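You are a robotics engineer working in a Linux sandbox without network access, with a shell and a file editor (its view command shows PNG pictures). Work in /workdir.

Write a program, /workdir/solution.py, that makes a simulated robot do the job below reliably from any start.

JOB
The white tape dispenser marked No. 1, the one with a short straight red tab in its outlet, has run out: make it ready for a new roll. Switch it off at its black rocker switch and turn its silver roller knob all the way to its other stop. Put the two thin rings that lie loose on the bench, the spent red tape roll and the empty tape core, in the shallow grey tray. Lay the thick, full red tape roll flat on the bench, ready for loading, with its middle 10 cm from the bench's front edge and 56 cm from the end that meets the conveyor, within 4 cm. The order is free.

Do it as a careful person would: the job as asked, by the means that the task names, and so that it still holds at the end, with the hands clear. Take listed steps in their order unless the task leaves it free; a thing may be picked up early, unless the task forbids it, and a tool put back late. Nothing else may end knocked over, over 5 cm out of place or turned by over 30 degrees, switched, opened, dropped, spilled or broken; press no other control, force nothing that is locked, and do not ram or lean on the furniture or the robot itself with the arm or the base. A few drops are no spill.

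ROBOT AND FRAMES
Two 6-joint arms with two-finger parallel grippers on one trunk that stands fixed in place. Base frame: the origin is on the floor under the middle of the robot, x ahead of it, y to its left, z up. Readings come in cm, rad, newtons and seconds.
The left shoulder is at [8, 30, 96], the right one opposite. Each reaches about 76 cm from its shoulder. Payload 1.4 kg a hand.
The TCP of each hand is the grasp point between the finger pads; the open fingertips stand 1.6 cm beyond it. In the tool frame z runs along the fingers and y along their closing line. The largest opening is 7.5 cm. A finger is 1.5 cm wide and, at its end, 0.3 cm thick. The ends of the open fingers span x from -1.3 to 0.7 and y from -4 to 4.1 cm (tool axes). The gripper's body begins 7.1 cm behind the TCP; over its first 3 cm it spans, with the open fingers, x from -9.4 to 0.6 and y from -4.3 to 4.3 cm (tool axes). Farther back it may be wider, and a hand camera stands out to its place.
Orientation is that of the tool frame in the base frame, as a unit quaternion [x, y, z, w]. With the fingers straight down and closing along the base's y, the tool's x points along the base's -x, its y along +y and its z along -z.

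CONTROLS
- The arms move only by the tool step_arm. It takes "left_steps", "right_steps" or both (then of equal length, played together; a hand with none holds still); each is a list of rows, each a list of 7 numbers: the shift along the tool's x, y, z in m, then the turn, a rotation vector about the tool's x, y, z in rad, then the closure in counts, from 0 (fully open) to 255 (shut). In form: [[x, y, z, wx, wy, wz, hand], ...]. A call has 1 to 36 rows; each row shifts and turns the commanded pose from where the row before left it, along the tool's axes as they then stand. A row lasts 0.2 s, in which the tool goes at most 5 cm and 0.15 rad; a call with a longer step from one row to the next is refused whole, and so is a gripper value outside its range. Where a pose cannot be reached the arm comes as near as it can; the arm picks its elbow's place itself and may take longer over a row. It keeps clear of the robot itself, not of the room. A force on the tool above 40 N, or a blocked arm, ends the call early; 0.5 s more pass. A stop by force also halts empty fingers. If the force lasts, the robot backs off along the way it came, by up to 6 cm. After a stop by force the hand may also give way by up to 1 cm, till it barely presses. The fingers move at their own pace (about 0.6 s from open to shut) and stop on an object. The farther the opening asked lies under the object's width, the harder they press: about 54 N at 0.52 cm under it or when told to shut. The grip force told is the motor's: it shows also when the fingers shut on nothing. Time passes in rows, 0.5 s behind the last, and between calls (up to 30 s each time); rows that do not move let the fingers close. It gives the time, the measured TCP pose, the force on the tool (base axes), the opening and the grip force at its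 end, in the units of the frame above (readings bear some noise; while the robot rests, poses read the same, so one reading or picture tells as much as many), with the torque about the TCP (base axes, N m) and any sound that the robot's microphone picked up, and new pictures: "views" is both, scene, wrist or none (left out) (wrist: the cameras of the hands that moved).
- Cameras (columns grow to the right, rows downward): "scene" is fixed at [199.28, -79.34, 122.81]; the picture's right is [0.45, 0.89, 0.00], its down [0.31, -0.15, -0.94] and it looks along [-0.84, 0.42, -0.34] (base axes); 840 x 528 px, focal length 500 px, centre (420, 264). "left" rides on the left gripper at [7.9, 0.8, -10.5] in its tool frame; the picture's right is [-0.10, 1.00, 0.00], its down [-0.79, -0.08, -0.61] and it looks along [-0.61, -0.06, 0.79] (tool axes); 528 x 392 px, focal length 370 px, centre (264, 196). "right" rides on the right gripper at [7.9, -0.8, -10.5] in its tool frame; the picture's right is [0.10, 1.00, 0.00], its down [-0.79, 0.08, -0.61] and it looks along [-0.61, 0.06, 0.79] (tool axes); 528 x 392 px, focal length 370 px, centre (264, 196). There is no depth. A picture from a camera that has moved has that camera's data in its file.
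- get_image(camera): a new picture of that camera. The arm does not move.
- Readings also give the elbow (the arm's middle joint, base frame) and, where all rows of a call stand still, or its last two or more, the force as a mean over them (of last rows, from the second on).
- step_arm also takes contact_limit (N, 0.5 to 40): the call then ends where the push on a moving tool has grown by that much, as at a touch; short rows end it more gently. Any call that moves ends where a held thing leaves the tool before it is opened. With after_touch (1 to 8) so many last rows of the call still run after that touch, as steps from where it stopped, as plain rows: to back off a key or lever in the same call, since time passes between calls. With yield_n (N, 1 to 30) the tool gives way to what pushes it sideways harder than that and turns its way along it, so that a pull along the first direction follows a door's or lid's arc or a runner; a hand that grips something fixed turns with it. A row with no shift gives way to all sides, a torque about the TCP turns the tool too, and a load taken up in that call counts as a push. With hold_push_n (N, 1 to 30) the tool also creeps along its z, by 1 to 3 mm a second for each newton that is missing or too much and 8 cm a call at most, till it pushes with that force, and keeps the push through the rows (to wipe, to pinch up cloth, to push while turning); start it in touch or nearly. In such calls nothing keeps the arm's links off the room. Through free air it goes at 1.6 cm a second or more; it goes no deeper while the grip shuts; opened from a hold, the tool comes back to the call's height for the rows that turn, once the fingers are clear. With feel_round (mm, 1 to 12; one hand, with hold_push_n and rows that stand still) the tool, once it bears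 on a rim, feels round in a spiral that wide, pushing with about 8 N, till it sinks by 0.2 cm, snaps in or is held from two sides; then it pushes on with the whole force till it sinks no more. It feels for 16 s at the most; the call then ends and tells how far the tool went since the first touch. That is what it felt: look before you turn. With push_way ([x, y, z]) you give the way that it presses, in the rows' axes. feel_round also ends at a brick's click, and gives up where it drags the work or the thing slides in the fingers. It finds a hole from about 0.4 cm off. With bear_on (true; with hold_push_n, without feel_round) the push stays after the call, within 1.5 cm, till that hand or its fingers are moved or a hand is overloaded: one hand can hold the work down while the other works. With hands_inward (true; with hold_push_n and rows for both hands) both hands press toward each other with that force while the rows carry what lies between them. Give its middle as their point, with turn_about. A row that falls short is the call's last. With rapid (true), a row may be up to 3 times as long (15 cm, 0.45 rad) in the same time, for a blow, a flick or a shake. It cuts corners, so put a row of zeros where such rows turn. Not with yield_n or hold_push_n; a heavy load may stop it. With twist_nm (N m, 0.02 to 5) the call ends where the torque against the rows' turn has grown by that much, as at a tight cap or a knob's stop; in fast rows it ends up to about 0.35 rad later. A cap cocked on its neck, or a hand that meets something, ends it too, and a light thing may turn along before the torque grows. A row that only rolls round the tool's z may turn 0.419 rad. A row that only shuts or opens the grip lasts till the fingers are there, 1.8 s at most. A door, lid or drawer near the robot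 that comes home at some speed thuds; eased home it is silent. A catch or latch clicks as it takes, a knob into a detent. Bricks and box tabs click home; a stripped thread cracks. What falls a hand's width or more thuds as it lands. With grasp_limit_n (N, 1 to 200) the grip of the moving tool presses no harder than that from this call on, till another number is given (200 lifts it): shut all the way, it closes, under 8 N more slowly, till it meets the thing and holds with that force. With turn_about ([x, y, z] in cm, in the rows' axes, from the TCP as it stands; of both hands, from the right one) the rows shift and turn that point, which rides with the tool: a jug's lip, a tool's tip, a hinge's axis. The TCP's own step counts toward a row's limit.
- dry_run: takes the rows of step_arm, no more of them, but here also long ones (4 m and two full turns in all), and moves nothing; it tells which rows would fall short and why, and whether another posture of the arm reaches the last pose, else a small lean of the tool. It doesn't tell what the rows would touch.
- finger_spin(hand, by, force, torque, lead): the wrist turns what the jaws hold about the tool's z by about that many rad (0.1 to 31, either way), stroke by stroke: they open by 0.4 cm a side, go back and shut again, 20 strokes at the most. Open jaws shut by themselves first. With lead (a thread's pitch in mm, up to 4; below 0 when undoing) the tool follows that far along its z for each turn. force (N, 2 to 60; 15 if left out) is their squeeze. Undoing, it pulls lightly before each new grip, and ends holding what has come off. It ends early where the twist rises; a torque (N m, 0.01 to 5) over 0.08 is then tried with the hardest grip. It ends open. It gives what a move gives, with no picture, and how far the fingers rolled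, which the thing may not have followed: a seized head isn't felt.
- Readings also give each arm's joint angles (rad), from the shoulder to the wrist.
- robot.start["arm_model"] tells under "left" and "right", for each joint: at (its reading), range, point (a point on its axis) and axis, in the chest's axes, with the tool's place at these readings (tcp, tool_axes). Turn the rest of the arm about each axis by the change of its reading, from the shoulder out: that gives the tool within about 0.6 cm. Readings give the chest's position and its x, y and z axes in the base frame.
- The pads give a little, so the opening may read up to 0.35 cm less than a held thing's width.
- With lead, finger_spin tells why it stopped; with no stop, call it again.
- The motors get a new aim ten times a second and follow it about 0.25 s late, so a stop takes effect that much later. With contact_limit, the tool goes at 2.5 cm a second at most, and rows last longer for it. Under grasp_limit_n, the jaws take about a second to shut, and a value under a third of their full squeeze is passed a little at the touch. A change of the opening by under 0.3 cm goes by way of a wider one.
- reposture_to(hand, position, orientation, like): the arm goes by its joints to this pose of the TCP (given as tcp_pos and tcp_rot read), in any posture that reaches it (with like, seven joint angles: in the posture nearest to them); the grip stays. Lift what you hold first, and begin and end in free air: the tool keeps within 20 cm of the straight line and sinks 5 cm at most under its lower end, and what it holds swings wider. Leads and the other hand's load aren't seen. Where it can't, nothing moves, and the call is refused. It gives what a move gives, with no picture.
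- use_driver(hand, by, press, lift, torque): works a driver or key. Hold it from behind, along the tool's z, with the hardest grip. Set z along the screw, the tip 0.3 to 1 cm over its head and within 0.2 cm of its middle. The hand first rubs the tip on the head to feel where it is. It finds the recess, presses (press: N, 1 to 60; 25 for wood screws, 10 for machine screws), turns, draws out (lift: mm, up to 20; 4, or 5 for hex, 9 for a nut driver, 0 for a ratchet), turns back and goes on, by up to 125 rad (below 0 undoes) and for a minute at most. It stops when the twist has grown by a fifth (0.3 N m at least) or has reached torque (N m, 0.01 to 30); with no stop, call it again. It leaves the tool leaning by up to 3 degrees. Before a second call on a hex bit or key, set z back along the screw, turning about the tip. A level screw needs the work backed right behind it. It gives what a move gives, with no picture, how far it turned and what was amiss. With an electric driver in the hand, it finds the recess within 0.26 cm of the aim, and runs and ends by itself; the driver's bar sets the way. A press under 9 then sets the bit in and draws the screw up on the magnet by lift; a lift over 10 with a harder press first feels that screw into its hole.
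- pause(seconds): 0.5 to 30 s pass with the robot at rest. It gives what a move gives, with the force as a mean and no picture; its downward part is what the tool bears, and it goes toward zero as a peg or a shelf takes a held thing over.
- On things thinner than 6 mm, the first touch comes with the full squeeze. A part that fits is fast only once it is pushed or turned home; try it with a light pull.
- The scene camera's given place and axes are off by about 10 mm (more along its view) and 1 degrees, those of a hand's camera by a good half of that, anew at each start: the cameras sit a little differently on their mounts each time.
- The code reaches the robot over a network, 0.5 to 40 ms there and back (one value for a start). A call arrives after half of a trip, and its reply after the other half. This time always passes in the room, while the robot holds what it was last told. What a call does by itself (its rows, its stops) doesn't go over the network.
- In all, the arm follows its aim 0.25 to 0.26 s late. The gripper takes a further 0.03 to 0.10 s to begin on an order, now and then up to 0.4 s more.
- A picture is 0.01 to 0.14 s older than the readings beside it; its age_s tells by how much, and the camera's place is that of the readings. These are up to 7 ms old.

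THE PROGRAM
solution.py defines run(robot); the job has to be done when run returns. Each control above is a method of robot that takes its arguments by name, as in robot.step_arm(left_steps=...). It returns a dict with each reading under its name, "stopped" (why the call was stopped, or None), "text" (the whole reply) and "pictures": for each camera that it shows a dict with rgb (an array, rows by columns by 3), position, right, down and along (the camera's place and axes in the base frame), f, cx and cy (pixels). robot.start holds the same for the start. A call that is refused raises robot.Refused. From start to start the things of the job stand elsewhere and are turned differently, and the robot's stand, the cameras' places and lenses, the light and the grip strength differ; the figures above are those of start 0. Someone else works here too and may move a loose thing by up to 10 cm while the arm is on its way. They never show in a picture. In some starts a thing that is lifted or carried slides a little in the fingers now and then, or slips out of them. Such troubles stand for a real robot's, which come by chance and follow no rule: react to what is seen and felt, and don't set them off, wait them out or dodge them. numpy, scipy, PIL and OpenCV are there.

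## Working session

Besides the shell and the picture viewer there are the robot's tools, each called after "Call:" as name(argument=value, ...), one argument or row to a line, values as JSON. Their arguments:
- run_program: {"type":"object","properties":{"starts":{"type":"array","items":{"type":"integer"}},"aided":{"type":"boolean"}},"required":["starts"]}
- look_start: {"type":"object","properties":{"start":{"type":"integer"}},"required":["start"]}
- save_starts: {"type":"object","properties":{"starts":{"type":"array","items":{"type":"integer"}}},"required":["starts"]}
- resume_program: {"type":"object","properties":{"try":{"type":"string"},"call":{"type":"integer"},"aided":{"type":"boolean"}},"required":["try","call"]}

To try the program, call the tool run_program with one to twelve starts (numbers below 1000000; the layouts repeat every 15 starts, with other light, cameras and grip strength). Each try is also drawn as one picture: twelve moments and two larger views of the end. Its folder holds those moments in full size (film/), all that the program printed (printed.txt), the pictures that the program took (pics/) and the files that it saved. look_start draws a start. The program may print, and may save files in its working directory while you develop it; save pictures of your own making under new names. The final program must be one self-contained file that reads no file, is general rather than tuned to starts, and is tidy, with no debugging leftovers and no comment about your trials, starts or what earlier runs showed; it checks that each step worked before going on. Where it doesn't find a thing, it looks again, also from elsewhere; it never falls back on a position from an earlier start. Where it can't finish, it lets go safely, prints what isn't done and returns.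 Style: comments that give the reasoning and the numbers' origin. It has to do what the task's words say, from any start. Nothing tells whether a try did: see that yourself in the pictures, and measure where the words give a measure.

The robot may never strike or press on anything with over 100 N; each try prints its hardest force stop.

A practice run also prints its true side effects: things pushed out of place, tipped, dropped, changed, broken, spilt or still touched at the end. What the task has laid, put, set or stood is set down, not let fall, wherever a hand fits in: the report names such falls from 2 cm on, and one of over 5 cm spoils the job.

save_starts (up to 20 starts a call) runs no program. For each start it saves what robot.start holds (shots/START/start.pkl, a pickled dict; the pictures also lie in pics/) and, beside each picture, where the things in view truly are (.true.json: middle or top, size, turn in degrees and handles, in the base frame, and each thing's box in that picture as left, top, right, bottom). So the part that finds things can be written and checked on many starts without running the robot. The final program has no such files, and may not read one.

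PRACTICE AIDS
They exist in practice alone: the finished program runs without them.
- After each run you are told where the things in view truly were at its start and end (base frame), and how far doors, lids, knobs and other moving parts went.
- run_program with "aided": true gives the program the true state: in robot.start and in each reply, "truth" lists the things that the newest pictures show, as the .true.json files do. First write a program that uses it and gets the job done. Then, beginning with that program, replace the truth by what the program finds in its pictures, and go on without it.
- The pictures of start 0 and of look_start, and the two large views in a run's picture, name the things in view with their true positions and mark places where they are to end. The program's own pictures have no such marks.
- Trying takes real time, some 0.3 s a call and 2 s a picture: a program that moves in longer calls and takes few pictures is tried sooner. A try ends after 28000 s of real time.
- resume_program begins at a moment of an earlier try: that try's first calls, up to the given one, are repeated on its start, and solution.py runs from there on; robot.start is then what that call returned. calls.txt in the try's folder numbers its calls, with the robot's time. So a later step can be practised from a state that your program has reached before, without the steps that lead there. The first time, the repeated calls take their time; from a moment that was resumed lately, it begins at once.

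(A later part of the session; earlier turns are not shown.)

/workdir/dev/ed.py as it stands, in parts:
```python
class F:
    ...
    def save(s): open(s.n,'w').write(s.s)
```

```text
truly, at the start (base frame, cm): first dispenser roller knob middle [50.8, -15.3, 94.6], turned to 70.0 degrees (shut -70.0, open 70.0); spent tape roll middle [53.3, -0.5, 79.0], turned -68.0 degrees; waste tray middle [65.0, 19.0, 80.5], turned -90.0 degrees; empty tape core middle [65.0, 1.0, 79.0], turned -90.0 degrees; tape roll middle [58.5, 39.3, 79.0], turned 4.0 degrees; bench dispenser corner top [103.0, -2.0, 78.0], turned -90.0 degrees; short tape strip middle [47.5, -29.9, 78.8], its own corners [[55.5, -27.9, 74.6], [55.7, -29.9, 74.6], [51.0, -30.5, 86.0], [50.8, -28.5, 86.0]], 56% lying open; second dispenser roller knob middle [52.6, -29.3, 94.6], turned to 70.0 degrees (shut -70.0, open 70.0); tape scrap middle [50.5, -39.9, 78.0], its own corners [[48.3, -38.5, 78.1], [47.9, -40.2, 78.1], [52.7, -41.3, 78.0], [53.1, -39.5, 78.0]], 100% lying open; second tape dispenser middle [60.1, -29.9, 85.7], turned -82.0 degrees; first tape dispenser middle [58.3, -15.9, 85.7], turned -82.0 degrees; tape scrap middle [57.5, -49.2, 78.0], its own corners [[55.7, -48.9, 78.2], [56.3, -50.6, 78.2], [59.4, -49.4, 78.0], [58.7, -47.7, 78.0]], 100% lying open; first dispenser mode switch middle [64.8, -19.3, 93.9], turned to -7.0 degrees (shut -7.0, open 7.0); tape scrap middle [60.7, -47.3, 78.1], its own corners [[57.3, -45.3, 78.0], [56.7, -47.4, 78.0], [64.1, -49.3, 78.0], [64.6, -47.2, 78.0]], 100% lying open; second dispenser mode switch middle [66.6, -33.3, 93.9], turned to -7.0 degrees (shut -7.0, open 7.0); second dispenser reel hub middle [68.3, -27.8, 91.0], turned to 0.1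 degrees (shut 0.0, open 360.0)
truly, at the end (base frame, cm): first dispenser power switch middle [51.2, -21.0, 93.9], turned to -7.0 degrees (shut -7.0, open 7.0); first dispenser roller knob middle [50.8, -15.3, 94.6], turned to -70.0 degrees (shut -70.0, open 70.0); spent tape roll middle [63.4, 22.6, 79.4], turned -69.0 degrees; waste tray middle [64.8, 18.4, 80.5], turned -90.0 degrees; empty tape core middle [69.1, 15.0, 79.4], turned -61.0 degrees; tape roll middle [58.6, 0.7, 79.0], turned 30.0 degrees; bench dispenser corner top [103.0, -2.0, 78.0], turned -90.0 degrees; second dispenser roller knob middle [52.6, -29.3, 94.6], turned to 70.0 degrees (shut -70.0, open 70.0); second dispenser power switch middle [53.0, -35.1, 93.9], turned to 7.0 degrees (shut -7.0, open 7.0); tape tab middle [46.1, -15.9, 85.9], its own corners [[43.0, -15.3, 85.6], [43.3, -17.3, 85.6], [49.2, -16.5, 86.0], [48.9, -14.5, 86.0]], 100% lying open; first dispenser feed key middle [53.7, -20.7, 93.6], slid to -0.0 (shut 0.0, open 0.2); second dispenser feed key middle [55.5, -34.7, 93.6], slid to -0.0 (shut 0.0, open 0.2); first dispenser tab length key middle [55.6, -20.5, 93.6], slid to -0.0 (shut 0.0, open 0.2); short tape strip middle [47.5, -29.9, 78.8], its own corners [[55.5, -27.9, 74.6], [55.7, -29.9, 74.6], [51.0, -30.5, 86.0], [50.8, -28.5, 86.0]], 56% lying open; second dispenser tab length key middle [57.4, -34.5, 93.6], slid to -0.0 (shut 0.0, open 0.2); first dispenser short length key middle [57.5, -20.2, 93.6], slid to -0.0 (shut 0.0, open 0.2)
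truly, parts that move: first dispenser roller knob turns from -70 (shut) to 70 (open) degrees: 70 at the start, -70 to 70 on the way, -70 at the end; second dispenser roller knob turns from -70 (shut) to 70 (open) degrees: 70 at the start, 70 to 70 on the way, 70 at the end; first dispenser mode switch turns from -7 (shut) to 7 (open) degrees: -7 at the start, -7 to -7 on the way, -7 at the end; second dispenser mode switch turns from -7 (shut) to 7 (open) degrees: -7 at the start, -7 to -7 on the way, -7 at the end; second dispenser reel hub turns from 0 (shut) to 360 (open) degrees: 0.1 at the start, 0.1 to 0.1 on the way, 0.1 at the end; first dispenser power switch turns from -7 (shut) to 7 (open) degrees: 7 at the start, -7 to 7 on the way, -7 at the end; second dispenser power switch turns from -7 (shut) to 7 (open) degrees: 7 at the start, 7 to 7 on the way, 7 at the end; first dispenser feed key slides from 0 (shut) to 2 (open) mm: -0 at the start, -0 to -0 on the way, -0 at the end

start 209: the program ran to its end; ended at 302 s after 183 calls; force stops 0; side effects: none; picture: runs/027_start209/film.png
truly, at the start (base frame, cm): first dispenser roller knob middle [45.8, -20.3, 94.6], turned to 70.0 degrees (shut -70.0, open 70.0); spent tape roll middle [47.9, -5.5, 79.0], turned 96.0 degrees; waste tray middle [58.6, 16.1, 80.5], turned -91.0 degrees; empty tape core middle [60.0, -4.0, 79.0], turned -90.0 degrees; tape roll middle [49.2, 41.7, 79.0], turned -7.0 degrees; bench dispenser corner top [98.0, -7.0, 78.0], turned -90.0 degrees; short tape strip middle [42.5, -34.9, 78.8], its own corners [[50.5, -32.9, 74.6], [50.7, -34.9, 74.6], [46.0, -35.5, 86.0], [45.8, -33.5, 86.0]], 56% lying open; second dispenser roller knob middle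 [47.6, -34.3, 94.6], turned to 70.0 degrees (shut -70.0, open 70.0); tape scrap middle [45.5, -44.9, 78.0], its own corners [[43.3, -43.5, 78.1], [42.9, -45.2, 78.1], [47.7, -46.3, 78.0], [48.1, -44.5, 78.0]], 100% lying open; first tape dispenser middle [53.3, -20.9, 85.7], turned -82.0 degrees; second tape dispenser middle [55.1, -34.9, 85.7], turned -82.0 degrees; tape scrap middle [45.1, -49.6, 78.0], its own corners [[43.4, -49.1, 78.0], [43.9, -51.0, 78.0], [46.9, -50.1, 78.0], [46.3, -48.2, 78.0]], 100% lying open; first dispenser mode switch middle [59.8, -24.3, 93.9], turned to -7.0 degrees (shut -7.0, open 7.0); cable clip box middle [71.5, 35.4, 86.4], turned -89.0 degrees; second dispenser mode switch middle [61.6, -38.3, 93.9], turned to -7.0 degrees (shut -7.0, open 7.0); cable clip box middle [71.5, 35.6, 83.2], turned -91.0 degrees
truly, at the end (base frame, cm): first dispenser power switch middle [46.2, -26.1, 93.9], turned to -7.0 degrees (shut -7.0, open 7.0); first dispenser roller knob middle [45.8, -20.3, 94.6], turned to -69.9 degrees (shut -70.0, open 70.0); spent tape roll middle [54.8, 17.4, 79.4], turned 137.0 degrees; waste tray middle [58.6, 16.1, 80.5], turned -91.0 degrees; empty tape core middle [64.7, 17.8, 79.4], turned -94.0 degrees; tape roll middle [54.0, -4.4, 79.0], turned -18.0 degrees; bench dispenser corner top [98.0, -7.0, 78.0], turned -90.0 degrees; second dispenser roller knob middle [47.6, -34.3, 94.6], turned to 70.0 degrees (shut -70.0, open 70.0); first dispenser feed key middle [48.7, -25.7, 93.6], slid to -0.0 (shut 0.0, open 0.2); tape tab middle [41.1, -20.9, 85.9], its own corners [[38.0, -20.3, 85.6], [38.3, -22.3, 85.6], [44.2, -21.5, 86.0], [43.9, -19.5, 86.0]], 100% lying open; first dispenser tab length key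 middle [50.6, -25.5, 93.6], slid to -0.0 (shut 0.0, open 0.2); first dispenser short length key middle [52.5, -25.2, 93.6], slid to -0.0 (shut 0.0, open 0.2); first dispenser long length key middle [54.4, -25.0, 93.6], slid to -0.0 (shut 0.0, open 0.2); short tape strip middle [42.5, -34.9, 78.8], its own corners [[50.5, -32.9, 74.6], [50.7, -34.9, 74.6], [46.0, -35.5, 86.0], [45.8, -33.5, 86.0]], 56% lying open; first tape dispenser middle [53.3, -20.9, 85.7], turned -82.0 degrees; second tape dispenser middle [55.1, -34.9, 85.7], turned -82.0 degrees
truly, parts that move: first dispenser roller knob turns from -70 (shut) to 70 (open) degrees: 70 at the start, -70 to 70 on the way, -69.9 at the end; second dispenser roller knob turns from -70 (shut) to 70 (open) degrees: 70 at the start, 70 to 70 on the way, 70 at the end; first dispenser mode switch turns from -7 (shut) to 7 (open) degrees: -7 at the start, -7 to -7 on the way, -7 at the end; second dispenser mode switch turns from -7 (shut) to 7 (open) degrees: -7 at the start, -7 to -7 on the way, -7 at the end; first dispenser power switch turns from -7 (shut) to 7 (open) degrees: 7 at the start, -7 to 7 on the way, -7 at the end; first dispenser feed key slides from 0 (shut) to 2 (open) mm: -0 at the start, -0 to -0 on the way, -0 at the end; first dispenser tab length key slides from 0 (shut) to 2 (open) mm: -0 at the start, -0 to -0 on the way, -0 at the end; second dispenser feed key slides from 0 (shut) to 2 (open) mm: -0 at the start, -0 to -0 on the way, -0 at the end
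```

```bash
cd /workdir && md5sum solution.py && wc -l solution.py && ls runs | tail -15 && ls runs/027_start200 && cat runs/027_start200/printed.txt && grep -n -i -E "stop|force" runs/027_start200/calls.txt | head -30
```

```text
3a0023a70d99488b4b8875a581970e1e  solution.py
1752 solution.py
026_start114
026_start117
026_start118
026_start122
026_start70
027_start200
027_start201
027_start202
027_start203
027_start204
027_start205
027_start206
027_start207
027_start208
027_start209
calls.txt
film
film.png
pics
printed.txt
solution.py
```

View /workdir/runs/027_start200/film.png

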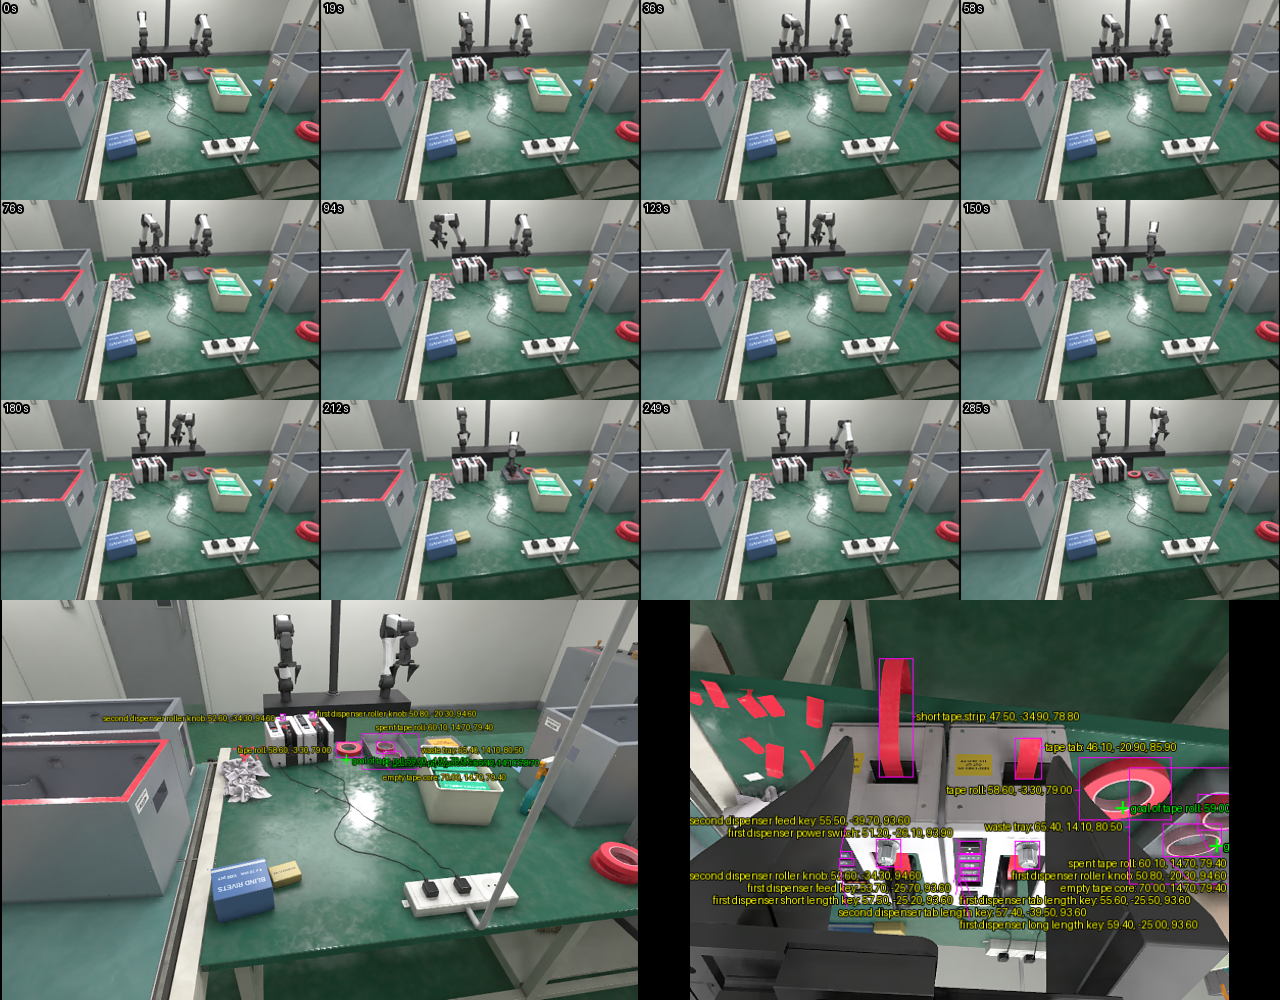

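```bash
cd /workdir && head -c 1500 runs/027_start200/calls.txt; echo; wc -l runs/027_start20*/calls.txt; for s in 200 201 203 208; do echo == $s; ls runs/027_start$s/pics | grep png | tr '\n' ' '; echo; done
```

```text
1 1.5 s step_arm
2 2.5 s step_arm
3 3.2 s step_arm
4 4.9 s step_arm
5 5.6 s step_arm
6 7.2 s step_arm
7 7.9 s step_arm
8 12.6 s step_arm
9 13.3 s step_arm
10 15.5 s step_arm
11 16.2 s step_arm
12 17.6 s step_arm
13 18.6 s step_arm
14 19.3 s step_arm
15 20.3 s step_arm
16 21.0 s step_arm
17 22.0 s step_arm
18 22.7 s step_arm
19 25.1 s step_arm
20 26.0 s step_arm
21 26.8 s step_arm
22 27.5 s step_arm
23 28.7 s step_arm
24 29.6 s step_arm
25 30.3 s step_arm
26 31.4 s step_arm
27 32.2 s step_arm
28 34.4 s step_arm
29 35.1 s step_arm
30 36.1 s step_arm
31 36.8 s step_arm
32 38.2 s step_arm
33 40.9 s step_arm
34 44.6 s step_arm
35 45.9 s step_arm
36 46.9 s step_arm
37 48.8 s step_arm
38 49.5 s step_arm
39 51.7 s step_arm
40 52.4 s step_arm
41 53.7 s step_arm
42 54.4 s step_arm
43 56.0 s step_arm
44 58.5 s step_arm
45 62.3 s step_arm
46 63.2 s step_arm
47 64.2 s step_arm
48 66.1 s step_arm
49 66.8 s step_arm
50 68.6 s step_arm
51 69.3 s step_arm
52 70.5 s step_arm
53 71.2 s step_arm
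54 73.0 s step_arm
55 75.5 s step_arm
56 79.4 s step_arm
57 80.3 s step_arm
58 81.2 s step_arm
59 82.5 s step_arm
60 83.2 s step_arm
61 84.9 s step_arm
62 85.7 s step_arm
63 88.8 s step_arm
64 89.5 s step_arm
65 91.5 s step_arm
66 92.2 s step_arm
67 94.3 s step_arm
68 95.0 s step_arm
69 97.5 s step_arm
70 98.2 s step_arm
71 99.7 s step_arm
72 100.7 s step_arm
73 101.4 s step_arm
74 103.3 s step_arm
75 104.0 s step_arm
76 105.7 s step_arm
77 106.4 s step_arm
78 123.1 s step_arm
79 128.0 s step_arm
80 128.
  184 runs/027_start200/calls.txt
  211 runs/027_start201/calls.txt
  191 runs/027_start202/calls.txt
  210 runs/027_start203/calls.txt
  183 runs/027_start204/calls.txt
  226 runs/027_start205/calls.txt
  187 runs/027_start206/calls.txt
  188 runs/027_start207/calls.txt
  231 runs/027_start208/calls.txt
  183 runs/027_start209/calls.txt
 1994 total
== 200
000_left.png 000_right.png 000_scene.png 003_right.png 005_right.png 008_right.png 011_right.png 013_right.png 017_right.png 019_right.png 021_right.png 026_right.png 032_right.png 034_right.png 037_right.png 045_right.png 048_right.png 050_right.png 059_right.png 061_right.png 064_right.png 073_right.png 078_right.png 080_right.png 089_left.png 091_left.png 094_left.png 098_left.png 101_left.png 116_left.png 132_left.png 134_left.png 136_left.png 140_left.png 143_left.png 158_left.png 172_left.png 175_left.png 177_left.png 181_left.png 183_left.png 210_left.png 212_left.png 215_left.png 
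== 201
000_left.png 000_right.png 000_scene.png 003_right.png 005_right.png 008_right.png 011_right.png 013_right.png 017_right.png 019_right.png 021_right.png 024_right.png 029_right.png 035_right.png 037_right.png 039_right.png 048_right.png 051_right.png 053_right.png 062_right.png 065_right.png 067_right.png 076_right.png 082_right.png 086_right.png 094_left.png 097_left.png 099_left.png 103_left.png 106_left.png 121_left.png 137_left.png 139_left.png 142_left.png 145_left.png 149_left.png 164_left.png 179_left.png 181_left.png 183_left.png 187_left.png 189_left.png 204_left.png 206_left.png 208_left.png 212_left.png 214_left.png 240_left.png 242_left.png 245_left.png 
== 203
000_left.png 000_right.png 000_scene.png 003_right.png 005_right.png 008_right.png 011_right.png 013_right.png 017_right.png 019_right.png 021_right.png 024_right.png 026_right.png 028_right.png 033_right.png 038_right.png 040_right.png 042_right.png 051_right.png 054_right.png 056_right.png 065_right.png 068_right.png 070_right.png 079_right.png 084_right.png 087_right.png 095_left.png 098_left.png 100_left.png 104_left.png 107_left.png 123_left.png 125_left.png 127_left.png 131_left.png 134_left.png 149_left.png 165_left.png 167_left.png 169_left.png 173_left.png 175_left.png 188_left.png 203_left.png 205_left.png 207_left.png 211_left.png 213_left.png 239_left.png 241_left.png 243_left.png 
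== 208
000_left.png 000_right.png 000_scene.png 003_right.png 005_right.png 008_right.png 011_right.png 013_right.png 017_right.png 019_right.png 021_right.png 024_right.png 028_right.png 034_right.png 037_right.png 039_right.png 048_right.png 050_right.png 053_right.png 062_right.png 065_right.png 067_right.png 076_right.png 081_right.png 084_right.png 092_left.png 094_left.png 096_left.png 101_left.png 104_left.png 118_left.png 133_left.png 135_left.png 138_left.png 142_left.png 144_left.png 159_left.png 174_left.png 176_left.png 178_left.png 182_left.png 184_left.png 199_left.png 202_left.png 204_left.png 209_left.png 211_left.png 227_left.png 229_left.png 231_left.png 235_left.png 237_left.png 263_left.png 265_left.png 268_left.png 
```

Call:
run_program(
  starts=[210,211,212,213,214],
)

```text
start 210: the program ran to its end; ended at 339 s after 207 calls; force stops 0; side effects: none; picture: runs/028_start210/film.png
truly, at the start (base frame, cm): first dispenser roller knob middle [50.8, -25.3, 94.6], turned to 70.0 degrees (shut -70.0, open 70.0); spent tape roll middle [54.4, -8.3, 79.0], turned -82.0 degrees; waste tray middle [65.0, 9.0, 80.5], turned -90.0 degrees; empty tape core middle [65.0, -9.0, 79.0], turned -90.0 degrees; tape roll middle [57.3, 29.6, 79.0], turned 97.0 degrees; bench dispenser corner top [103.0, -12.0, 78.0], turned -90.0 degrees; tape tab middle [46.1, -25.9, 85.9], its own corners [[43.0, -25.3, 85.6], [43.3, -27.3, 85.6], [49.2, -26.5, 86.0], [48.9, -24.5, 86.0]], 100% lying open; second dispenser roller knob middle [52.6, -39.3, 94.6], turned to 70.0 degrees (shut -70.0, open 70.0); first tape dispenser middle [58.3, -25.9, 85.7], turned -82.0 degrees; tape scrap middle [50.5, -49.9, 78.0], its own corners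 [[48.3, -48.5, 78.1], [47.9, -50.2, 78.1], [52.7, -51.3, 78.0], [53.1, -49.5, 78.0]], 100% lying open; second tape dispenser middle [60.1, -39.9, 85.7], turned -82.0 degrees; first dispenser mode switch middle [64.8, -29.3, 93.9], turned to -7.0 degrees (shut -7.0, open 7.0); first dispenser reel hub middle [66.5, -23.8, 91.0], turned to 0.0 degrees (shut 0.0, open 360.0); cable clip box middle [76.5, 30.4, 86.4], turned -89.0 degrees; cable clip box middle [76.5, 30.6, 83.2], turned -91.0 degrees; cloudy plastic tub middle [76.5, 30.5, 83.5], turned -90.0 degrees
truly, at the end (base frame, cm): first dispenser power switch middle [51.2, -31.1, 93.9], turned to -7.0 degrees (shut -7.0, open 7.0); first dispenser roller knob middle [50.8, -25.3, 94.6], turned to -70.0 degrees (shut -70.0, open 70.0); spent tape roll middle [62.9, 13.5, 79.4], turned -83.0 degrees; waste tray middle [64.8, 8.9, 80.5], turned -89.0 degrees; empty tape core middle [70.4, 9.4, 79.4], turned -49.0 degrees; tape roll middle [58.0, -8.6, 79.0], turned 123.0 degrees; bench dispenser corner top [103.0, -12.0, 78.0], turned -90.0 degrees; tape tab middle [46.1, -25.9, 85.9], its own corners [[43.0, -25.3, 85.6], [43.3, -27.3, 85.6], [49.2, -26.5, 86.0], [48.9, -24.5, 86.0]], 100% lying open; first dispenser feed key middle [53.7, -30.7, 93.6], slid to -0.0 (shut 0.0, open 0.2); second dispenser roller knob middle [52.6, -39.3, 94.6], turned to 70.0 degrees (shut -70.0, open 70.0); first dispenser tab length key middle [55.6, -30.5, 93.6], slid to -0.0 (shut 0.0, open 0.2); first dispenser short length key middle [57.5, -30.2, 93.6], slid to -0.0 (shut 0.0, open 0.2); short tape strip middle [47.5, -39.9, 78.8], its own corners [[55.5, -37.9, 74.6], [55.7, -39.9, 74.6], [51.0, -40.5, 86.0], [50.8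, -38.5, 86.0]], 56% lying open; first dispenser long length key middle [59.4, -30.0, 93.6], slid to -0.0 (shut 0.0, open 0.2); first tape dispenser middle [58.3, -25.9, 85.7], turned -82.0 degrees; first dispenser mode switch middle [64.8, -29.3, 93.9], turned to -7.0 degrees (shut -7.0, open 7.0)
truly, parts that move: first dispenser roller knob turns from -70 (shut) to 70 (open) degrees: 70 at the start, -70 to 70 on the way, -70 at the end; second dispenser roller knob turns from -70 (shut) to 70 (open) degrees: 70 at the start, 70 to 70 on the way, 70 at the end; first dispenser mode switch turns from -7 (shut) to 7 (open) degrees: -7 at the start, -7 to -7 on the way, -7 at the end; first dispenser reel hub turns from 0 (shut) to 360 (open) degrees: 0 at the start, 0 to 0 on the way, 0 at the end; first dispenser power switch turns from -7 (shut) to 7 (open) degrees: 7 at the start, -7 to 7 on the way, -7 at the end; first dispenser feed key slides from 0 (shut) to 2 (open) mm: -0 at the start, -0 to -0 on the way, -0 at the end; first dispenser tab length key slides from 0 (shut) to 2 (open) mm: -0 at the start, -0 to -0 on the way, -0 at the end; first dispenser short length key slides from 0 (shut) to 2 (open) mm: -0 at the start, -0 to -0 on the way, -0 at the end

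start 211: the program ran to its end; ended at 303 s after 185 calls; force stops 0; side effects: none; picture: runs/028_start211/film.png
truly, at the start (base frame, cm): first dispenser roller knob middle [50.8, -20.3, 94.6], turned to 70.0 degrees (shut -70.0, open 70.0); spent tape roll middle [53.4, -5.4, 79.0], turned 0.0 degrees; waste tray middle [65.0, 14.0, 80.5], turned -90.0 degrees; empty tape core middle [65.0, -4.0, 79.0], turned -90.0 degrees; tape roll middle [53.5, 40.4, 79.0], turned -88.0 degrees; bench dispenser corner top [103.0, -7.0, 78.0], turned -90.0 degrees; tape tab middle [46.1, -20.9, 85.9], its own corners [[43.0, -20.3, 85.6], [43.3, -22.3, 85.6], [49.2, -21.5, 86.0], [48.9, -19.5, 86.0]], 100% lying open; short tape strip middle [47.5, -34.9, 78.8], its own corners [[55.5, -32.9, 74.6], [55.7, -34.9, 74.6], [51.0, -35.5, 86.0], [50.8, -33.5, 86.0]], 56% lying open; second dispenser roller knob middle [52.6, -34.3, 94.6], turned to 70.0 degrees (shut -70.0, open 70.0); first tape dispenser middle [58.3, -20.9, 85.7], turned -82.0 degrees; tape scrap middle [50.1, -49.6, 78.0], its own corners [[48.4, -49.1, 78.0], [48.9, -51.0, 78.0], [51.9, -50.1, 78.0], [51.3, -48.2, 78.0]], 100% lying open; second tape dispenser middle [60.1, -34.9, 85.7], turned -82.0 degrees; tape scrap middle [50.2, -52.1, 77.8], its own corners [[48.8, -51.7, 77.0], [48.8, -53.7, 77.3], [52.4, -52.4, 78.0], [51.7, -50.5, 78.0]], 100% lying open; first dispenser mode switch middle [64.8, -24.3, 93.9], turned to -7.0 degrees (shut -7.0, open 7.0); second dispenser mode switch middle [66.6, -38.3, 93.9], turned to -7.0 degrees (shut -7.0, open 7.0); first dispenser reel hub middle [66.5, -18.8, 91.0], turned to 0.0 degrees (shut 0.0, open 360.0)
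truly, at the end (base frame, cm): first dispenser power switch middle [51.2, -26.0, 93.9], turned to -7.0 degrees (shut -7.0, open 7.0); first dispenser roller knob middle [50.8, -20.3, 94.6], turned to -69.8 degrees (shut -70.0, open 70.0); spent tape roll middle [63.2, 18.6, 79.4], turned -19.0 degrees; waste tray middle [65.6, 14.1, 80.5], turned -91.0 degrees; empty tape core middle [70.9, 14.8, 79.4], turned -47.0 degrees; tape roll middle [58.0, -4.5, 79.0], turned -148.0 degrees; bench dispenser corner top [103.0, -7.0, 78.0], turned -90.0 degrees; second dispenser roller knob middle [52.6, -34.3, 94.6], turned to 70.0 degrees (shut -70.0, open 70.0); tape tab middle [46.1, -20.9, 85.9], its own corners [[43.0, -20.3, 85.6], [43.3, -22.3, 85.6], [49.2, -21.5, 86.0], [48.9, -19.5, 86.0]], 100% lying open; first dispenser feed key middle [53.7, -25.7, 93.6], slid to -0.0 (shut 0.0, open 0.2); first dispenser tab length key middle [55.6, -25.5, 93.6], slid to -0.0 (shut 0.0, open 0.2); first dispenser short length key middle [57.5, -25.2, 93.6], slid to -0.0 (shut 0.0, open 0.2); short tape strip middle [47.5, -34.9, 78.8], its own corners [[55.5, -32.9, 74.6], [55.7, -34.9, 74.6], [51.0, -35.5, 86.0], [50.8, -33.5, 86.0]], 56% lying open; first dispenser long length key middle [59.4, -25.0, 93.6], slid to -0.0 (shut 0.0, open 0.2); second dispenser long length key middle [61.2, -39.0, 93.6], slid to -0.0 (shut 0.0, open 0.2); first tape dispenser middle [58.3, -20.9, 85.7], turned -82.0 degrees
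truly, parts that move: first dispenser roller knob turns from -70 (shut) to 70 (open) degrees: 70 at the start, -70 to 70 on the way, -69.8 at the end; second dispenser roller knob turns from -70 (shut) to 70 (open) degrees: 70 at the start, 70 to 70 on the way, 70 at the end; first dispenser mode switch turns from -7 (shut) to 7 (open) degrees: -7 at the start, -7 to -7 on the way, -7 at the end; second dispenser mode switch turns from -7 (shut) to 7 (open) degrees: -7 at the start, -7 to -7 on the way, -7 at the end; first dispenser reel hub turns from 0 (shut) to 360 (open) degrees: 0 at the start, 0 to 0 on the way, 0 at the end; first dispenser power switch turns from -7 (shut) to 7 (open) degrees: 7 at the start, -7 to 7 on the way, -7 at the end; first dispenser feed key slides from 0 (shut) to 2 (open) mm: -0 at the start, -0 to -0 on the way, -0 at the end; second dispenser power switch turns from -7 (shut) to 7 (open) degrees: 7 at the start, 7 to 7 on the way, 7 at the end

start 212: the program ran to its end; ended at 297 s after 185 calls; force stops 0; side effects: none; picture: runs/028_start212/film.png
truly, at the start (base frame, cm): first dispenser roller knob middle [50.8, -20.3, 94.6], turned to 70.0 degrees (shut -70.0, open 70.0); spent tape roll middle [54.5, -4.0, 79.0], turned -90.0 degrees; waste tray middle [65.0, 14.0, 80.5], turned -90.0 degrees; empty tape core middle [65.0, -4.0, 79.0], turned -90.0 degrees; tape roll middle [54.3, 39.9, 79.0], turned 97.0 degrees; bench dispenser corner top [103.0, -7.0, 78.0], turned -90.0 degrees; short tape strip middle [47.5, -34.9, 78.8], its own corners [[55.5, -32.9, 74.6], [55.7, -34.9, 74.6], [51.0, -35.5, 86.0], [50.8, -33.5, 86.0]], 56% lying open; second dispenser roller knob middle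 [52.6, -34.3, 94.6], turned to 70.0 degrees (shut -70.0, open 70.0); tape scrap middle [50.5, -44.9, 78.0], its own corners [[48.3, -43.5, 78.1], [47.9, -45.2, 78.1], [52.7, -46.3, 78.0], [53.1, -44.5, 78.0]], 100% lying open; first tape dispenser middle [58.3, -20.9, 85.7], turned -82.0 degrees; tape scrap middle [50.1, -49.6, 78.0], its own corners [[48.4, -49.1, 78.0], [48.9, -51.0, 78.0], [51.9, -50.1, 78.0], [51.3, -48.2, 78.0]], 100% lying open; second tape dispenser middle [60.1, -34.9, 85.7], turned -82.0 degrees; first dispenser mode switch middle [64.8, -24.3, 93.9], turned to -7.0 degrees (shut -7.0, open 7.0); cable clip box middle [76.5, 35.4, 86.4], turned -89.0 degrees; second dispenser mode switch middle [66.6, -38.3, 93.9], turned to -7.0 degrees (shut -7.0, open 7.0); cloudy plastic tub middle [76.5, 35.5, 83.5], turned -90.0 degrees
truly, at the end (base frame, cm): first dispenser power switch middle [51.2, -26.1, 93.9], turned to -7.0 degrees (shut -7.0, open 7.0); first dispenser roller knob middle [50.8, -20.3, 94.6], turned to -70.0 degrees (shut -70.0, open 70.0); spent tape roll middle [60.3, 13.2, 79.4], turned -49.0 degrees; waste tray middle [65.0, 13.9, 80.5], turned -90.0 degrees; empty tape core middle [72.1, 16.7, 79.4], turned -83.0 degrees; tape roll middle [59.3, -3.4, 79.0], turned 42.0 degrees; bench dispenser corner top [103.0, -7.0, 78.0], turned -90.0 degrees; second dispenser roller knob middle [52.6, -34.3, 94.6], turned to 70.0 degrees (shut -70.0, open 70.0); tape tab middle [46.1, -20.9, 85.9], its own corners [[43.0, -20.3, 85.6], [43.3, -22.3, 85.6], [49.2, -21.5, 86.0], [48.9, -19.5, 86.0]], 100% lying open; first dispenser feed key middle [53.7, -25.7, 93.6], slid to -0.0 (shut 0.0, open 0.2); first dispenser tab length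 key middle [55.6, -25.5, 93.6], slid to -0.0 (shut 0.0, open 0.2); second dispenser feed key middle [55.5, -39.7, 93.6], slid to -0.0 (shut 0.0, open 0.2); first dispenser short length key middle [57.5, -25.2, 93.6], slid to -0.0 (shut 0.0, open 0.2); short tape strip middle [47.5, -34.9, 78.8], its own corners [[55.5, -32.9, 74.6], [55.7, -34.9, 74.6], [51.0, -35.5, 86.0], [50.8, -33.5, 86.0]], 56% lying open; second dispenser tab length key middle [57.4, -39.5, 93.6], slid to -0.0 (shut 0.0, open 0.2); first dispenser long length key middle [59.4, -25.0, 93.6], slid to -0.0 (shut 0.0, open 0.2)
truly, parts that move: first dispenser roller knob turns from -70 (shut) to 70 (open) degrees: 70 at the start, -70 to 70 on the way, -70 at the end; second dispenser roller knob turns from -70 (shut) to 70 (open) degrees: 70 at the start, 70 to 70 on the way, 70 at the end; first dispenser mode switch turns from -7 (shut) to 7 (open) degrees: -7 at the start, -7 to -7 on the way, -7 at the end; second dispenser mode switch turns from -7 (shut) to 7 (open) degrees: -7 at the start, -7 to -7 on the way, -7 at the end; first dispenser power switch turns from -7 (shut) to 7 (open) degrees: 7 at the start, -7 to 7 on the way, -7 at the end; first dispenser feed key slides from 0 (shut) to 2 (open) mm: -0 at the start, -0 to -0 on the way, -0 at the end; second dispenser power switch turns from -7 (shut) to 7 (open) degrees: 7 at the start, 7 to 7 on the way, 7 at the end; first dispenser tab length key slides from 0 (shut) to 2 (open) mm: -0 at the start, -0 to -0 on the way, -0 at the end

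start 213: the program ran to its end; ended at 338 s after 200 calls; force stops 0; side effects: none; picture: runs/028_start213/film.png
truly, at the start (base frame, cm): first dispenser roller knob middle [45.8, -25.3, 94.6], turned to 70.0 degrees (shut -70.0, open 70.0); spent tape roll middle [48.7, -9.7, 79.0], turned 32.0 degrees; waste tray middle [60.0, 9.0, 80.5], turned -90.0 degrees; empty tape core middle [60.0, -9.0, 79.0], turned -90.0 degrees; tape roll middle [54.2, 29.5, 79.0], turned -89.0 degrees; bench dispenser corner top [98.0, -12.0, 78.0], turned -90.0 degrees; tape tab middle [41.1, -25.9, 85.9], its own corners [[38.0, -25.3, 85.6], [38.3, -27.3, 85.6], [44.2, -26.5, 86.0], [43.9, -24.5, 86.0]], 100% lying open; short tape strip middle [42.5, -39.9, 78.8], its own corners [[50.5, -37.9, 74.6], [50.7, -39.9, 74.6], [46.0, -40.5, 86.0], [45.8, -38.5, 86.0]], 56% lying open; second dispenser roller knob middle [47.6, -39.3, 94.6], turned to 70.0 degrees (shut -70.0, open 70.0); first tape dispenser middle [53.3, -25.9, 85.7], turned -82.0 degrees; tape scrap middle [45.5, -49.9, 78.0], its own corners [[43.3, -48.5, 78.1], [42.9, -50.2, 78.1], [47.7, -51.3, 78.0], [48.1, -49.5, 78.0]], 100% lying open; second tape dispenser middle [55.1, -39.9, 85.7], turned -82.0 degrees; first dispenser mode switch middle [59.8, -29.3, 93.9], turned to -7.0 degrees (shut -7.0, open 7.0); first dispenser reel hub middle [61.5, -23.8, 91.0], turned to 0.0 degrees (shut 0.0, open 360.0); cable clip box middle [71.5, 30.4, 86.4], turned -89.0 degrees; cable clip box middle [71.5, 30.6, 83.2], turned -91.0 degrees
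truly, at the end (base frame, cm): first dispenser power switch middle [46.5, -31.5, 93.9], turned to -7.0 degrees (shut -7.0, open 7.0); first dispenser roller knob middle [45.9, -25.7, 94.6], turned to -70.0 degrees (shut -70.0, open 70.0); spent tape roll middle [55.4, 9.2, 79.4], turned 34.0 degrees; waste tray middle [60.5, 8.8, 80.5], turned -90.0 degrees; empty tape core middle [67.5, 13.0, 79.4], turned -74.0 degrees; tape roll middle [53.5, -9.2, 79.0], turned -86.0 degrees; bench dispenser corner top [98.0, -12.0, 78.0], turned -90.0 degrees; tape tab middle [41.3, -26.3, 85.9], its own corners [[38.2, -25.8, 85.6], [38.5, -27.8, 85.6], [44.4, -26.9, 86.0], [44.1, -24.9, 86.0]], 100% lying open; first dispenser feed key middle [48.9, -31.1, 93.6], slid to -0.0 (shut 0.0, open 0.2); second dispenser roller knob middle [47.6, -39.3, 94.6], turned to 70.0 degrees (shut -70.0, open 70.0); first dispenser tab length key middle [50.8, -30.8, 93.6], slid to -0.0 (shut 0.0, open 0.2); first dispenser short length key middle [52.7, -30.6, 93.6], slid to -0.0 (shut 0.0, open 0.2); second dispenser power switch middle [48.0, -45.1, 93.9], turned to 7.0 degrees (shut -7.0, open 7.0); first dispenser long length key middle [54.6, -30.3, 93.6], slid to -0.0 (shut 0.0, open 0.2); short tape strip middle [42.5, -39.9, 78.8], its own corners [[50.5, -37.9, 74.6], [50.7, -39.9, 74.6], [46.0, -40.5, 86.0], [45.8, -38.5, 86.0]], 56% lying open; first tape dispenser middle [53.4, -26.2, 85.7], turned -82.0 degrees
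truly, parts that move: first dispenser roller knob turns from -70 (shut) to 70 (open) degrees: 70 at the start, -70 to 70 on the way, -70 at the end; second dispenser roller knob turns from -70 (shut) to 70 (open) degrees: 70 at the start, 70 to 70 on the way, 70 at the end; first dispenser mode switch turns from -7 (shut) to 7 (open) degrees: -7 at the start, -7 to -7 on the way, -7 at the end; first dispenser reel hub turns from 0 (shut) to 360 (open) degrees: 0 at the start, 0 to 0 on the way, 0 at the end; first dispenser power switch turns from -7 (shut) to 7 (open) degrees: 7 at the start, -7 to 7 on the way, -7 at the end; first dispenser feed key slides from 0 (shut) to 2 (open) mm: -0 at the start, -0 to -0 on the way, -0 at the end; first dispenser tab length key slides from 0 (shut) to 2 (open) mm: -0 at the start, -0 to -0 on the way, -0 at the end; second dispenser power switch turns from -7 (shut) to 7 (open) degrees: 7 at the start, 7 to 7 on the way, 7 at the end

start 214: the program ran to its end; ended at 295 s after 182 calls; force stops 0; side effects: none; picture: runs/028_start214/film.png
truly, at the start (base frame, cm): first dispenser roller knob middle [50.8, -25.3, 94.6], turned to 70.0 degrees (shut -70.0, open 70.0); spent tape roll middle [54.5, -9.0, 79.0], turned -90.0 degrees; waste tray middle [65.0, 9.0, 80.5], turned -90.0 degrees; empty tape core middle [65.0, -9.0, 79.0], turned -90.0 degrees; tape roll middle [59.6, 27.6, 79.0], turned 177.0 degrees; bench dispenser corner top [103.0, -12.0, 78.0], turned -90.0 degrees; tape tab middle [46.1, -25.9, 85.9], its own corners [[43.0, -25.3, 85.6], [43.3, -27.3, 85.6], [49.2, -26.5, 86.0], [48.9, -24.5, 86.0]], 100% lying open; second dispenser roller knob middle [52.6, -39.3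, 94.6], turned to 70.0 degrees (shut -70.0, open 70.0); first tape dispenser middle [58.3, -25.9, 85.7], turned -82.0 degrees; tape scrap middle [50.5, -49.9, 78.0], its own corners [[48.3, -48.5, 78.1], [47.9, -50.2, 78.1], [52.7, -51.3, 78.0], [53.1, -49.5, 78.0]], 100% lying open; second tape dispenser middle [60.1, -39.9, 85.7], turned -82.0 degrees; first dispenser mode switch middle [64.8, -29.3, 93.9], turned to -7.0 degrees (shut -7.0, open 7.0); first dispenser reel hub middle [66.5, -23.8, 91.0], turned to 0.0 degrees (shut 0.0, open 360.0); cable clip box middle [76.5, 30.4, 86.4], turned -89.0 degrees; cloudy plastic tub middle [76.5, 30.5, 83.5], turned -90.0 degrees; cable clip box middle [76.5, 30.4, 80.0], turned -89.0 degrees
truly, at the end (base frame, cm): first dispenser power switch middle [51.2, -31.0, 93.9], turned to -7.0 degrees (shut -7.0, open 7.0); first dispenser roller knob middle [50.8, -25.2, 94.6], turned to -70.0 degrees (shut -70.0, open 70.0); spent tape roll middle [64.8, 13.2, 79.4], turned -83.0 degrees; waste tray middle [65.6, 8.4, 80.5], turned -89.0 degrees; empty tape core middle [61.2, 5.6, 79.4], turned -36.0 degrees; tape roll middle [59.2, -8.6, 79.0], turned 170.0 degrees; bench dispenser corner top [103.0, -12.0, 78.0], turned -90.0 degrees; tape tab middle [46.1, -25.9, 85.9], its own corners [[43.0, -25.3, 85.6], [43.3, -27.3, 85.6], [49.2, -26.5, 86.0], [48.9, -24.5, 86.0]], 100% lying open; first dispenser feed key middle [53.7, -30.7, 93.6], slid to -0.0 (shut 0.0, open 0.2); second dispenser roller knob middle [52.6, -39.3, 94.6], turned to 70.0 degrees (shut -70.0, open 70.0); first dispenser tab length key middle [55.6, -30.5, 93.6], slid to -0.0 (shut 0.0, open 0.2); first dispenser short length key middle [57.5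, -30.2, 93.6], slid to -0.0 (shut 0.0, open 0.2); short tape strip middle [47.5, -39.9, 78.8], its own corners [[55.5, -37.9, 74.6], [55.7, -39.9, 74.6], [51.0, -40.5, 86.0], [50.8, -38.5, 86.0]], 56% lying open; first dispenser long length key middle [59.3, -30.0, 93.6], slid to -0.0 (shut 0.0, open 0.2); first tape dispenser middle [58.3, -25.9, 85.7], turned -82.0 degrees; first dispenser mode switch middle [64.8, -29.2, 93.9], turned to -7.0 degrees (shut -7.0, open 7.0)
truly, parts that move: first dispenser roller knob turns from -70 (shut) to 70 (open) degrees: 70 at the start, -70 to 70 on the way, -70 at the end; second dispenser roller knob turns from -70 (shut) to 70 (open) degrees: 70 at the start, 70 to 70 on the way, 70 at the end; first dispenser mode switch turns from -7 (shut) to 7 (open) degrees: -7 at the start, -7 to -7 on the way, -7 at the end; first dispenser reel hub turns from 0 (shut) to 360 (open) degrees: 0 at the start, 0 to 0 on the way, 0 at the end; first dispenser power switch turns from -7 (shut) to 7 (open) degrees: 7 at the start, -7 to 7 on the way, -7 at the end; first dispenser feed key slides from 0 (shut) to 2 (open) mm: -0 at the start, -0 to -0 on the way, -0 at the end; first dispenser tab length key slides from 0 (shut) to 2 (open) mm: -0 at the start, -0 to -0 on the way, -0 at the end; first dispenser short length key slides from 0 (shut) to 2 (open) mm: -0 at the start, -0 to -0 on the way, -0 at the end
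```

```bash
cd /workdir && cat runs/028_start21*/printed.txt; cat > /tmp/mont.py <<'E'
import sys,glob,os
from PIL import Image,ImageDraw
run=sys.argv[1]; out=sys.argv[2]
fs=sorted(f for f in glob.glob(f'/workdir/runs/{run}/pics/*_left.png') if not os.path.basename(f).startswith('000'))
W,H=264,196; n=6
im=Image.new('RGB',(W*n,H*((len(fs)+n-1)//n)))
for i,f in enumerate(fs):
    p=Image.open(f).convert('RGB').resize((W,H)); d=ImageDraw.Draw(p); d.rectangle((0,0,30,12),fill='black'); d.text((2,0),os.path.basename(f)[:3],fill='yellow')
    im.paste(p,((i%n)*W,(i//n)*H))
im.save(out)
E
for r in 027_start200 027_start201 027_start203 027_start208 028_start210 028_start213; do python /tmp/mont.py $r /tmp/m_$r.png; done; ls /tmp/m_*; grep -n "def " solution.py | head -120
```

```text
/tmp/m_027_start200.png
/tmp/m_027_start201.png
/tmp/m_027_start203.png
/tmp/m_027_start208.png
/tmp/m_028_start210.png
/tmp/m_028_start213.png
/tmp/m_left.png
/tmp/m_right.png
/tmp/m_scene.png
25:def turn(vector):
29:def turn_of(matrix):
33:def about(axis, angle):
37:def angle_between(frames, frame):
41:def unit(vector):
45:def level(angle):
51:def tool_frame(heading, lean, side=0.0, roll=0.0):
60:    def __init__(self, start, side):
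75:    def heading(self, point):
78:    def angles(self, p, R):
88:    def room(self, p, R):
130:def finger_polygon(index, tip):
137:def draw(shape, polygons):
145:def peak_offset(before, top, after):
152:    def __init__(self, side, pictures):
165:        def misfit(shift):
172:    def balanced(self, rgb):
179:    def not_finger(image):
186:    def find_tip(backdrop, index):
201:    def tip_pixel(self, index, opening, offset):
206:    def clear(self, opening):
227:    def __init__(self, picture, mount, tcp, opening, known=None):
244:    def straighten(self, known):
250:    def without_red(self):
256:    def place(self, tilt):
261:    def project(self, points, tilt=(0, 0)):
267:    def sample(image, pixels):
272:    def read(self, image, points, tilt=(0, 0)):
278:    def screened(self, points):
294:    def __init__(self, state, fit=0.0, seen=0.0):
301:    def flat(self):
305:    def frame(self):
308:    def at(self, local):
311:    def local(self, points):
314:    def anew(self):
318:    def distance(self, place):
322:def line(start, end, side, channel, count):
329:def arc(radius, height, angles, outward, channel):
339:def fit_edges(view, maps, model, guess, height, reaches=NEAR, spread=20.0):
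371:        def gaps(state):
375:        def misfit(state):
389:def distinct(sightings, apart):
397:def fit_again(fit, last):
415:def plan_grid(x_range, y_range):
420:def sweep(view, image, heights, grid, templates, apart, most):
453:def template_axes(radius, yaw=0.0):
459:def ramp(image, low, high):
469:    def __init__(self, outer, *sighting):
474:def ring_edges(outer):
475:    def model(eye):
493:def fit_ring(view, outer, guess, height, **options):
502:def reddish(view):
507:def find_flat_rings(view, outer, grid, height):
521:def leaning_guesses(view, outer, grid, floor, most):
535:    def redness(points):
553:def find_leaning_rings(view, outer, grid, height):
573:def dispenser_edges(_eye):
587:def fit_dispenser(view, guess, height, **options):
594:def find_dispensers(view, grid, height):
614:def tray_edges(eye):
619:        def edge(half, z, channel):
630:def fit_tray(view, guess, height, **options):
636:def find_tray(view, grid, height, last=None, seen=0.4):
652:def tray_shows_at(view, tray):
657:    def green_cells(margin):
669:def patch(view, dispenser, middle, half_length, half_width, cell):
677:def rocker_is_off(view, dispenser):
697:def knob_pointer(view, dispenser):
715:def hanging_tape(view, dispenser):
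728:def best_line(evidence, middle, angles, offsets, span):
744:def find_front_edge(view, tilt, z):
748:    def evidence(points, inward):
759:def find_bench_end(view, front):
766:    def evidence(points, left):
792:    def __init__(self, robot, side):
802:    def take(self, reply):
808:    def tilt(self, p):
811:    def learn(self, view, sighting):
816:    def R(self):
820:    def tip(self):
823:    def room(self, p, R):
826:    def facing(self, p, lean, swing=0.0):
830:    def within_reach(self, p, R):
836:    def way_up(self, p, R, up=UP):
841:    def rise(self, height, **options):
845:    def poses(self, waypoints, step, spin):
857:    def play(self, rows, **options):
866:    def follow(self, waypoints, step=3.0, **options):
873:    def go(self, p, R=None, within=None, **options):
883:    def feel(self, p, R, step=0.5):
891:    def lower(self, p, R, stages):
903:    def jaws(self, opening, **options):
907:    def picture(self):
912:    def view(self, picture, tcp):
916:    def look(self):
936:def hand_balls(opening):
941:def box(thing, low, high):
945:    def distance(points):
951:def disc(place, frame, radius):
952:    def distance(points):
960:def dispenser_solids(dispenser):
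968:def tray_solids(tray):
974:def clearance(p, R, balls, solids, floor):
992:    def __init__(self, flip, pitch, azimuth, slant, frame=np.eye(3)):
1001:    def __getitem__(self, which):
1005:    def on(self, ring):
1009:    def tcp(self, place, outer, opening):
1014:    def load(self, outer):
1021:def pinches(flips, pitches, slants):
1031:def pose_costs(arm, p, R, up, balls, solids):
1046:def pinch_costs(arm, ways, place, outer, spare, solids):
1058:def route(arm, p, R, balls, solids, floor, backs):
1067:    def cost(waypoints):
1101:    def __init__(self, robot):
1111:    def solids(self, without=None):
1119:    def travel(self, p, R):
1135:    def to_lookout(self, index):
1139:    def park(self):
1143:    def wake(self):
1158:    def views(self):
```

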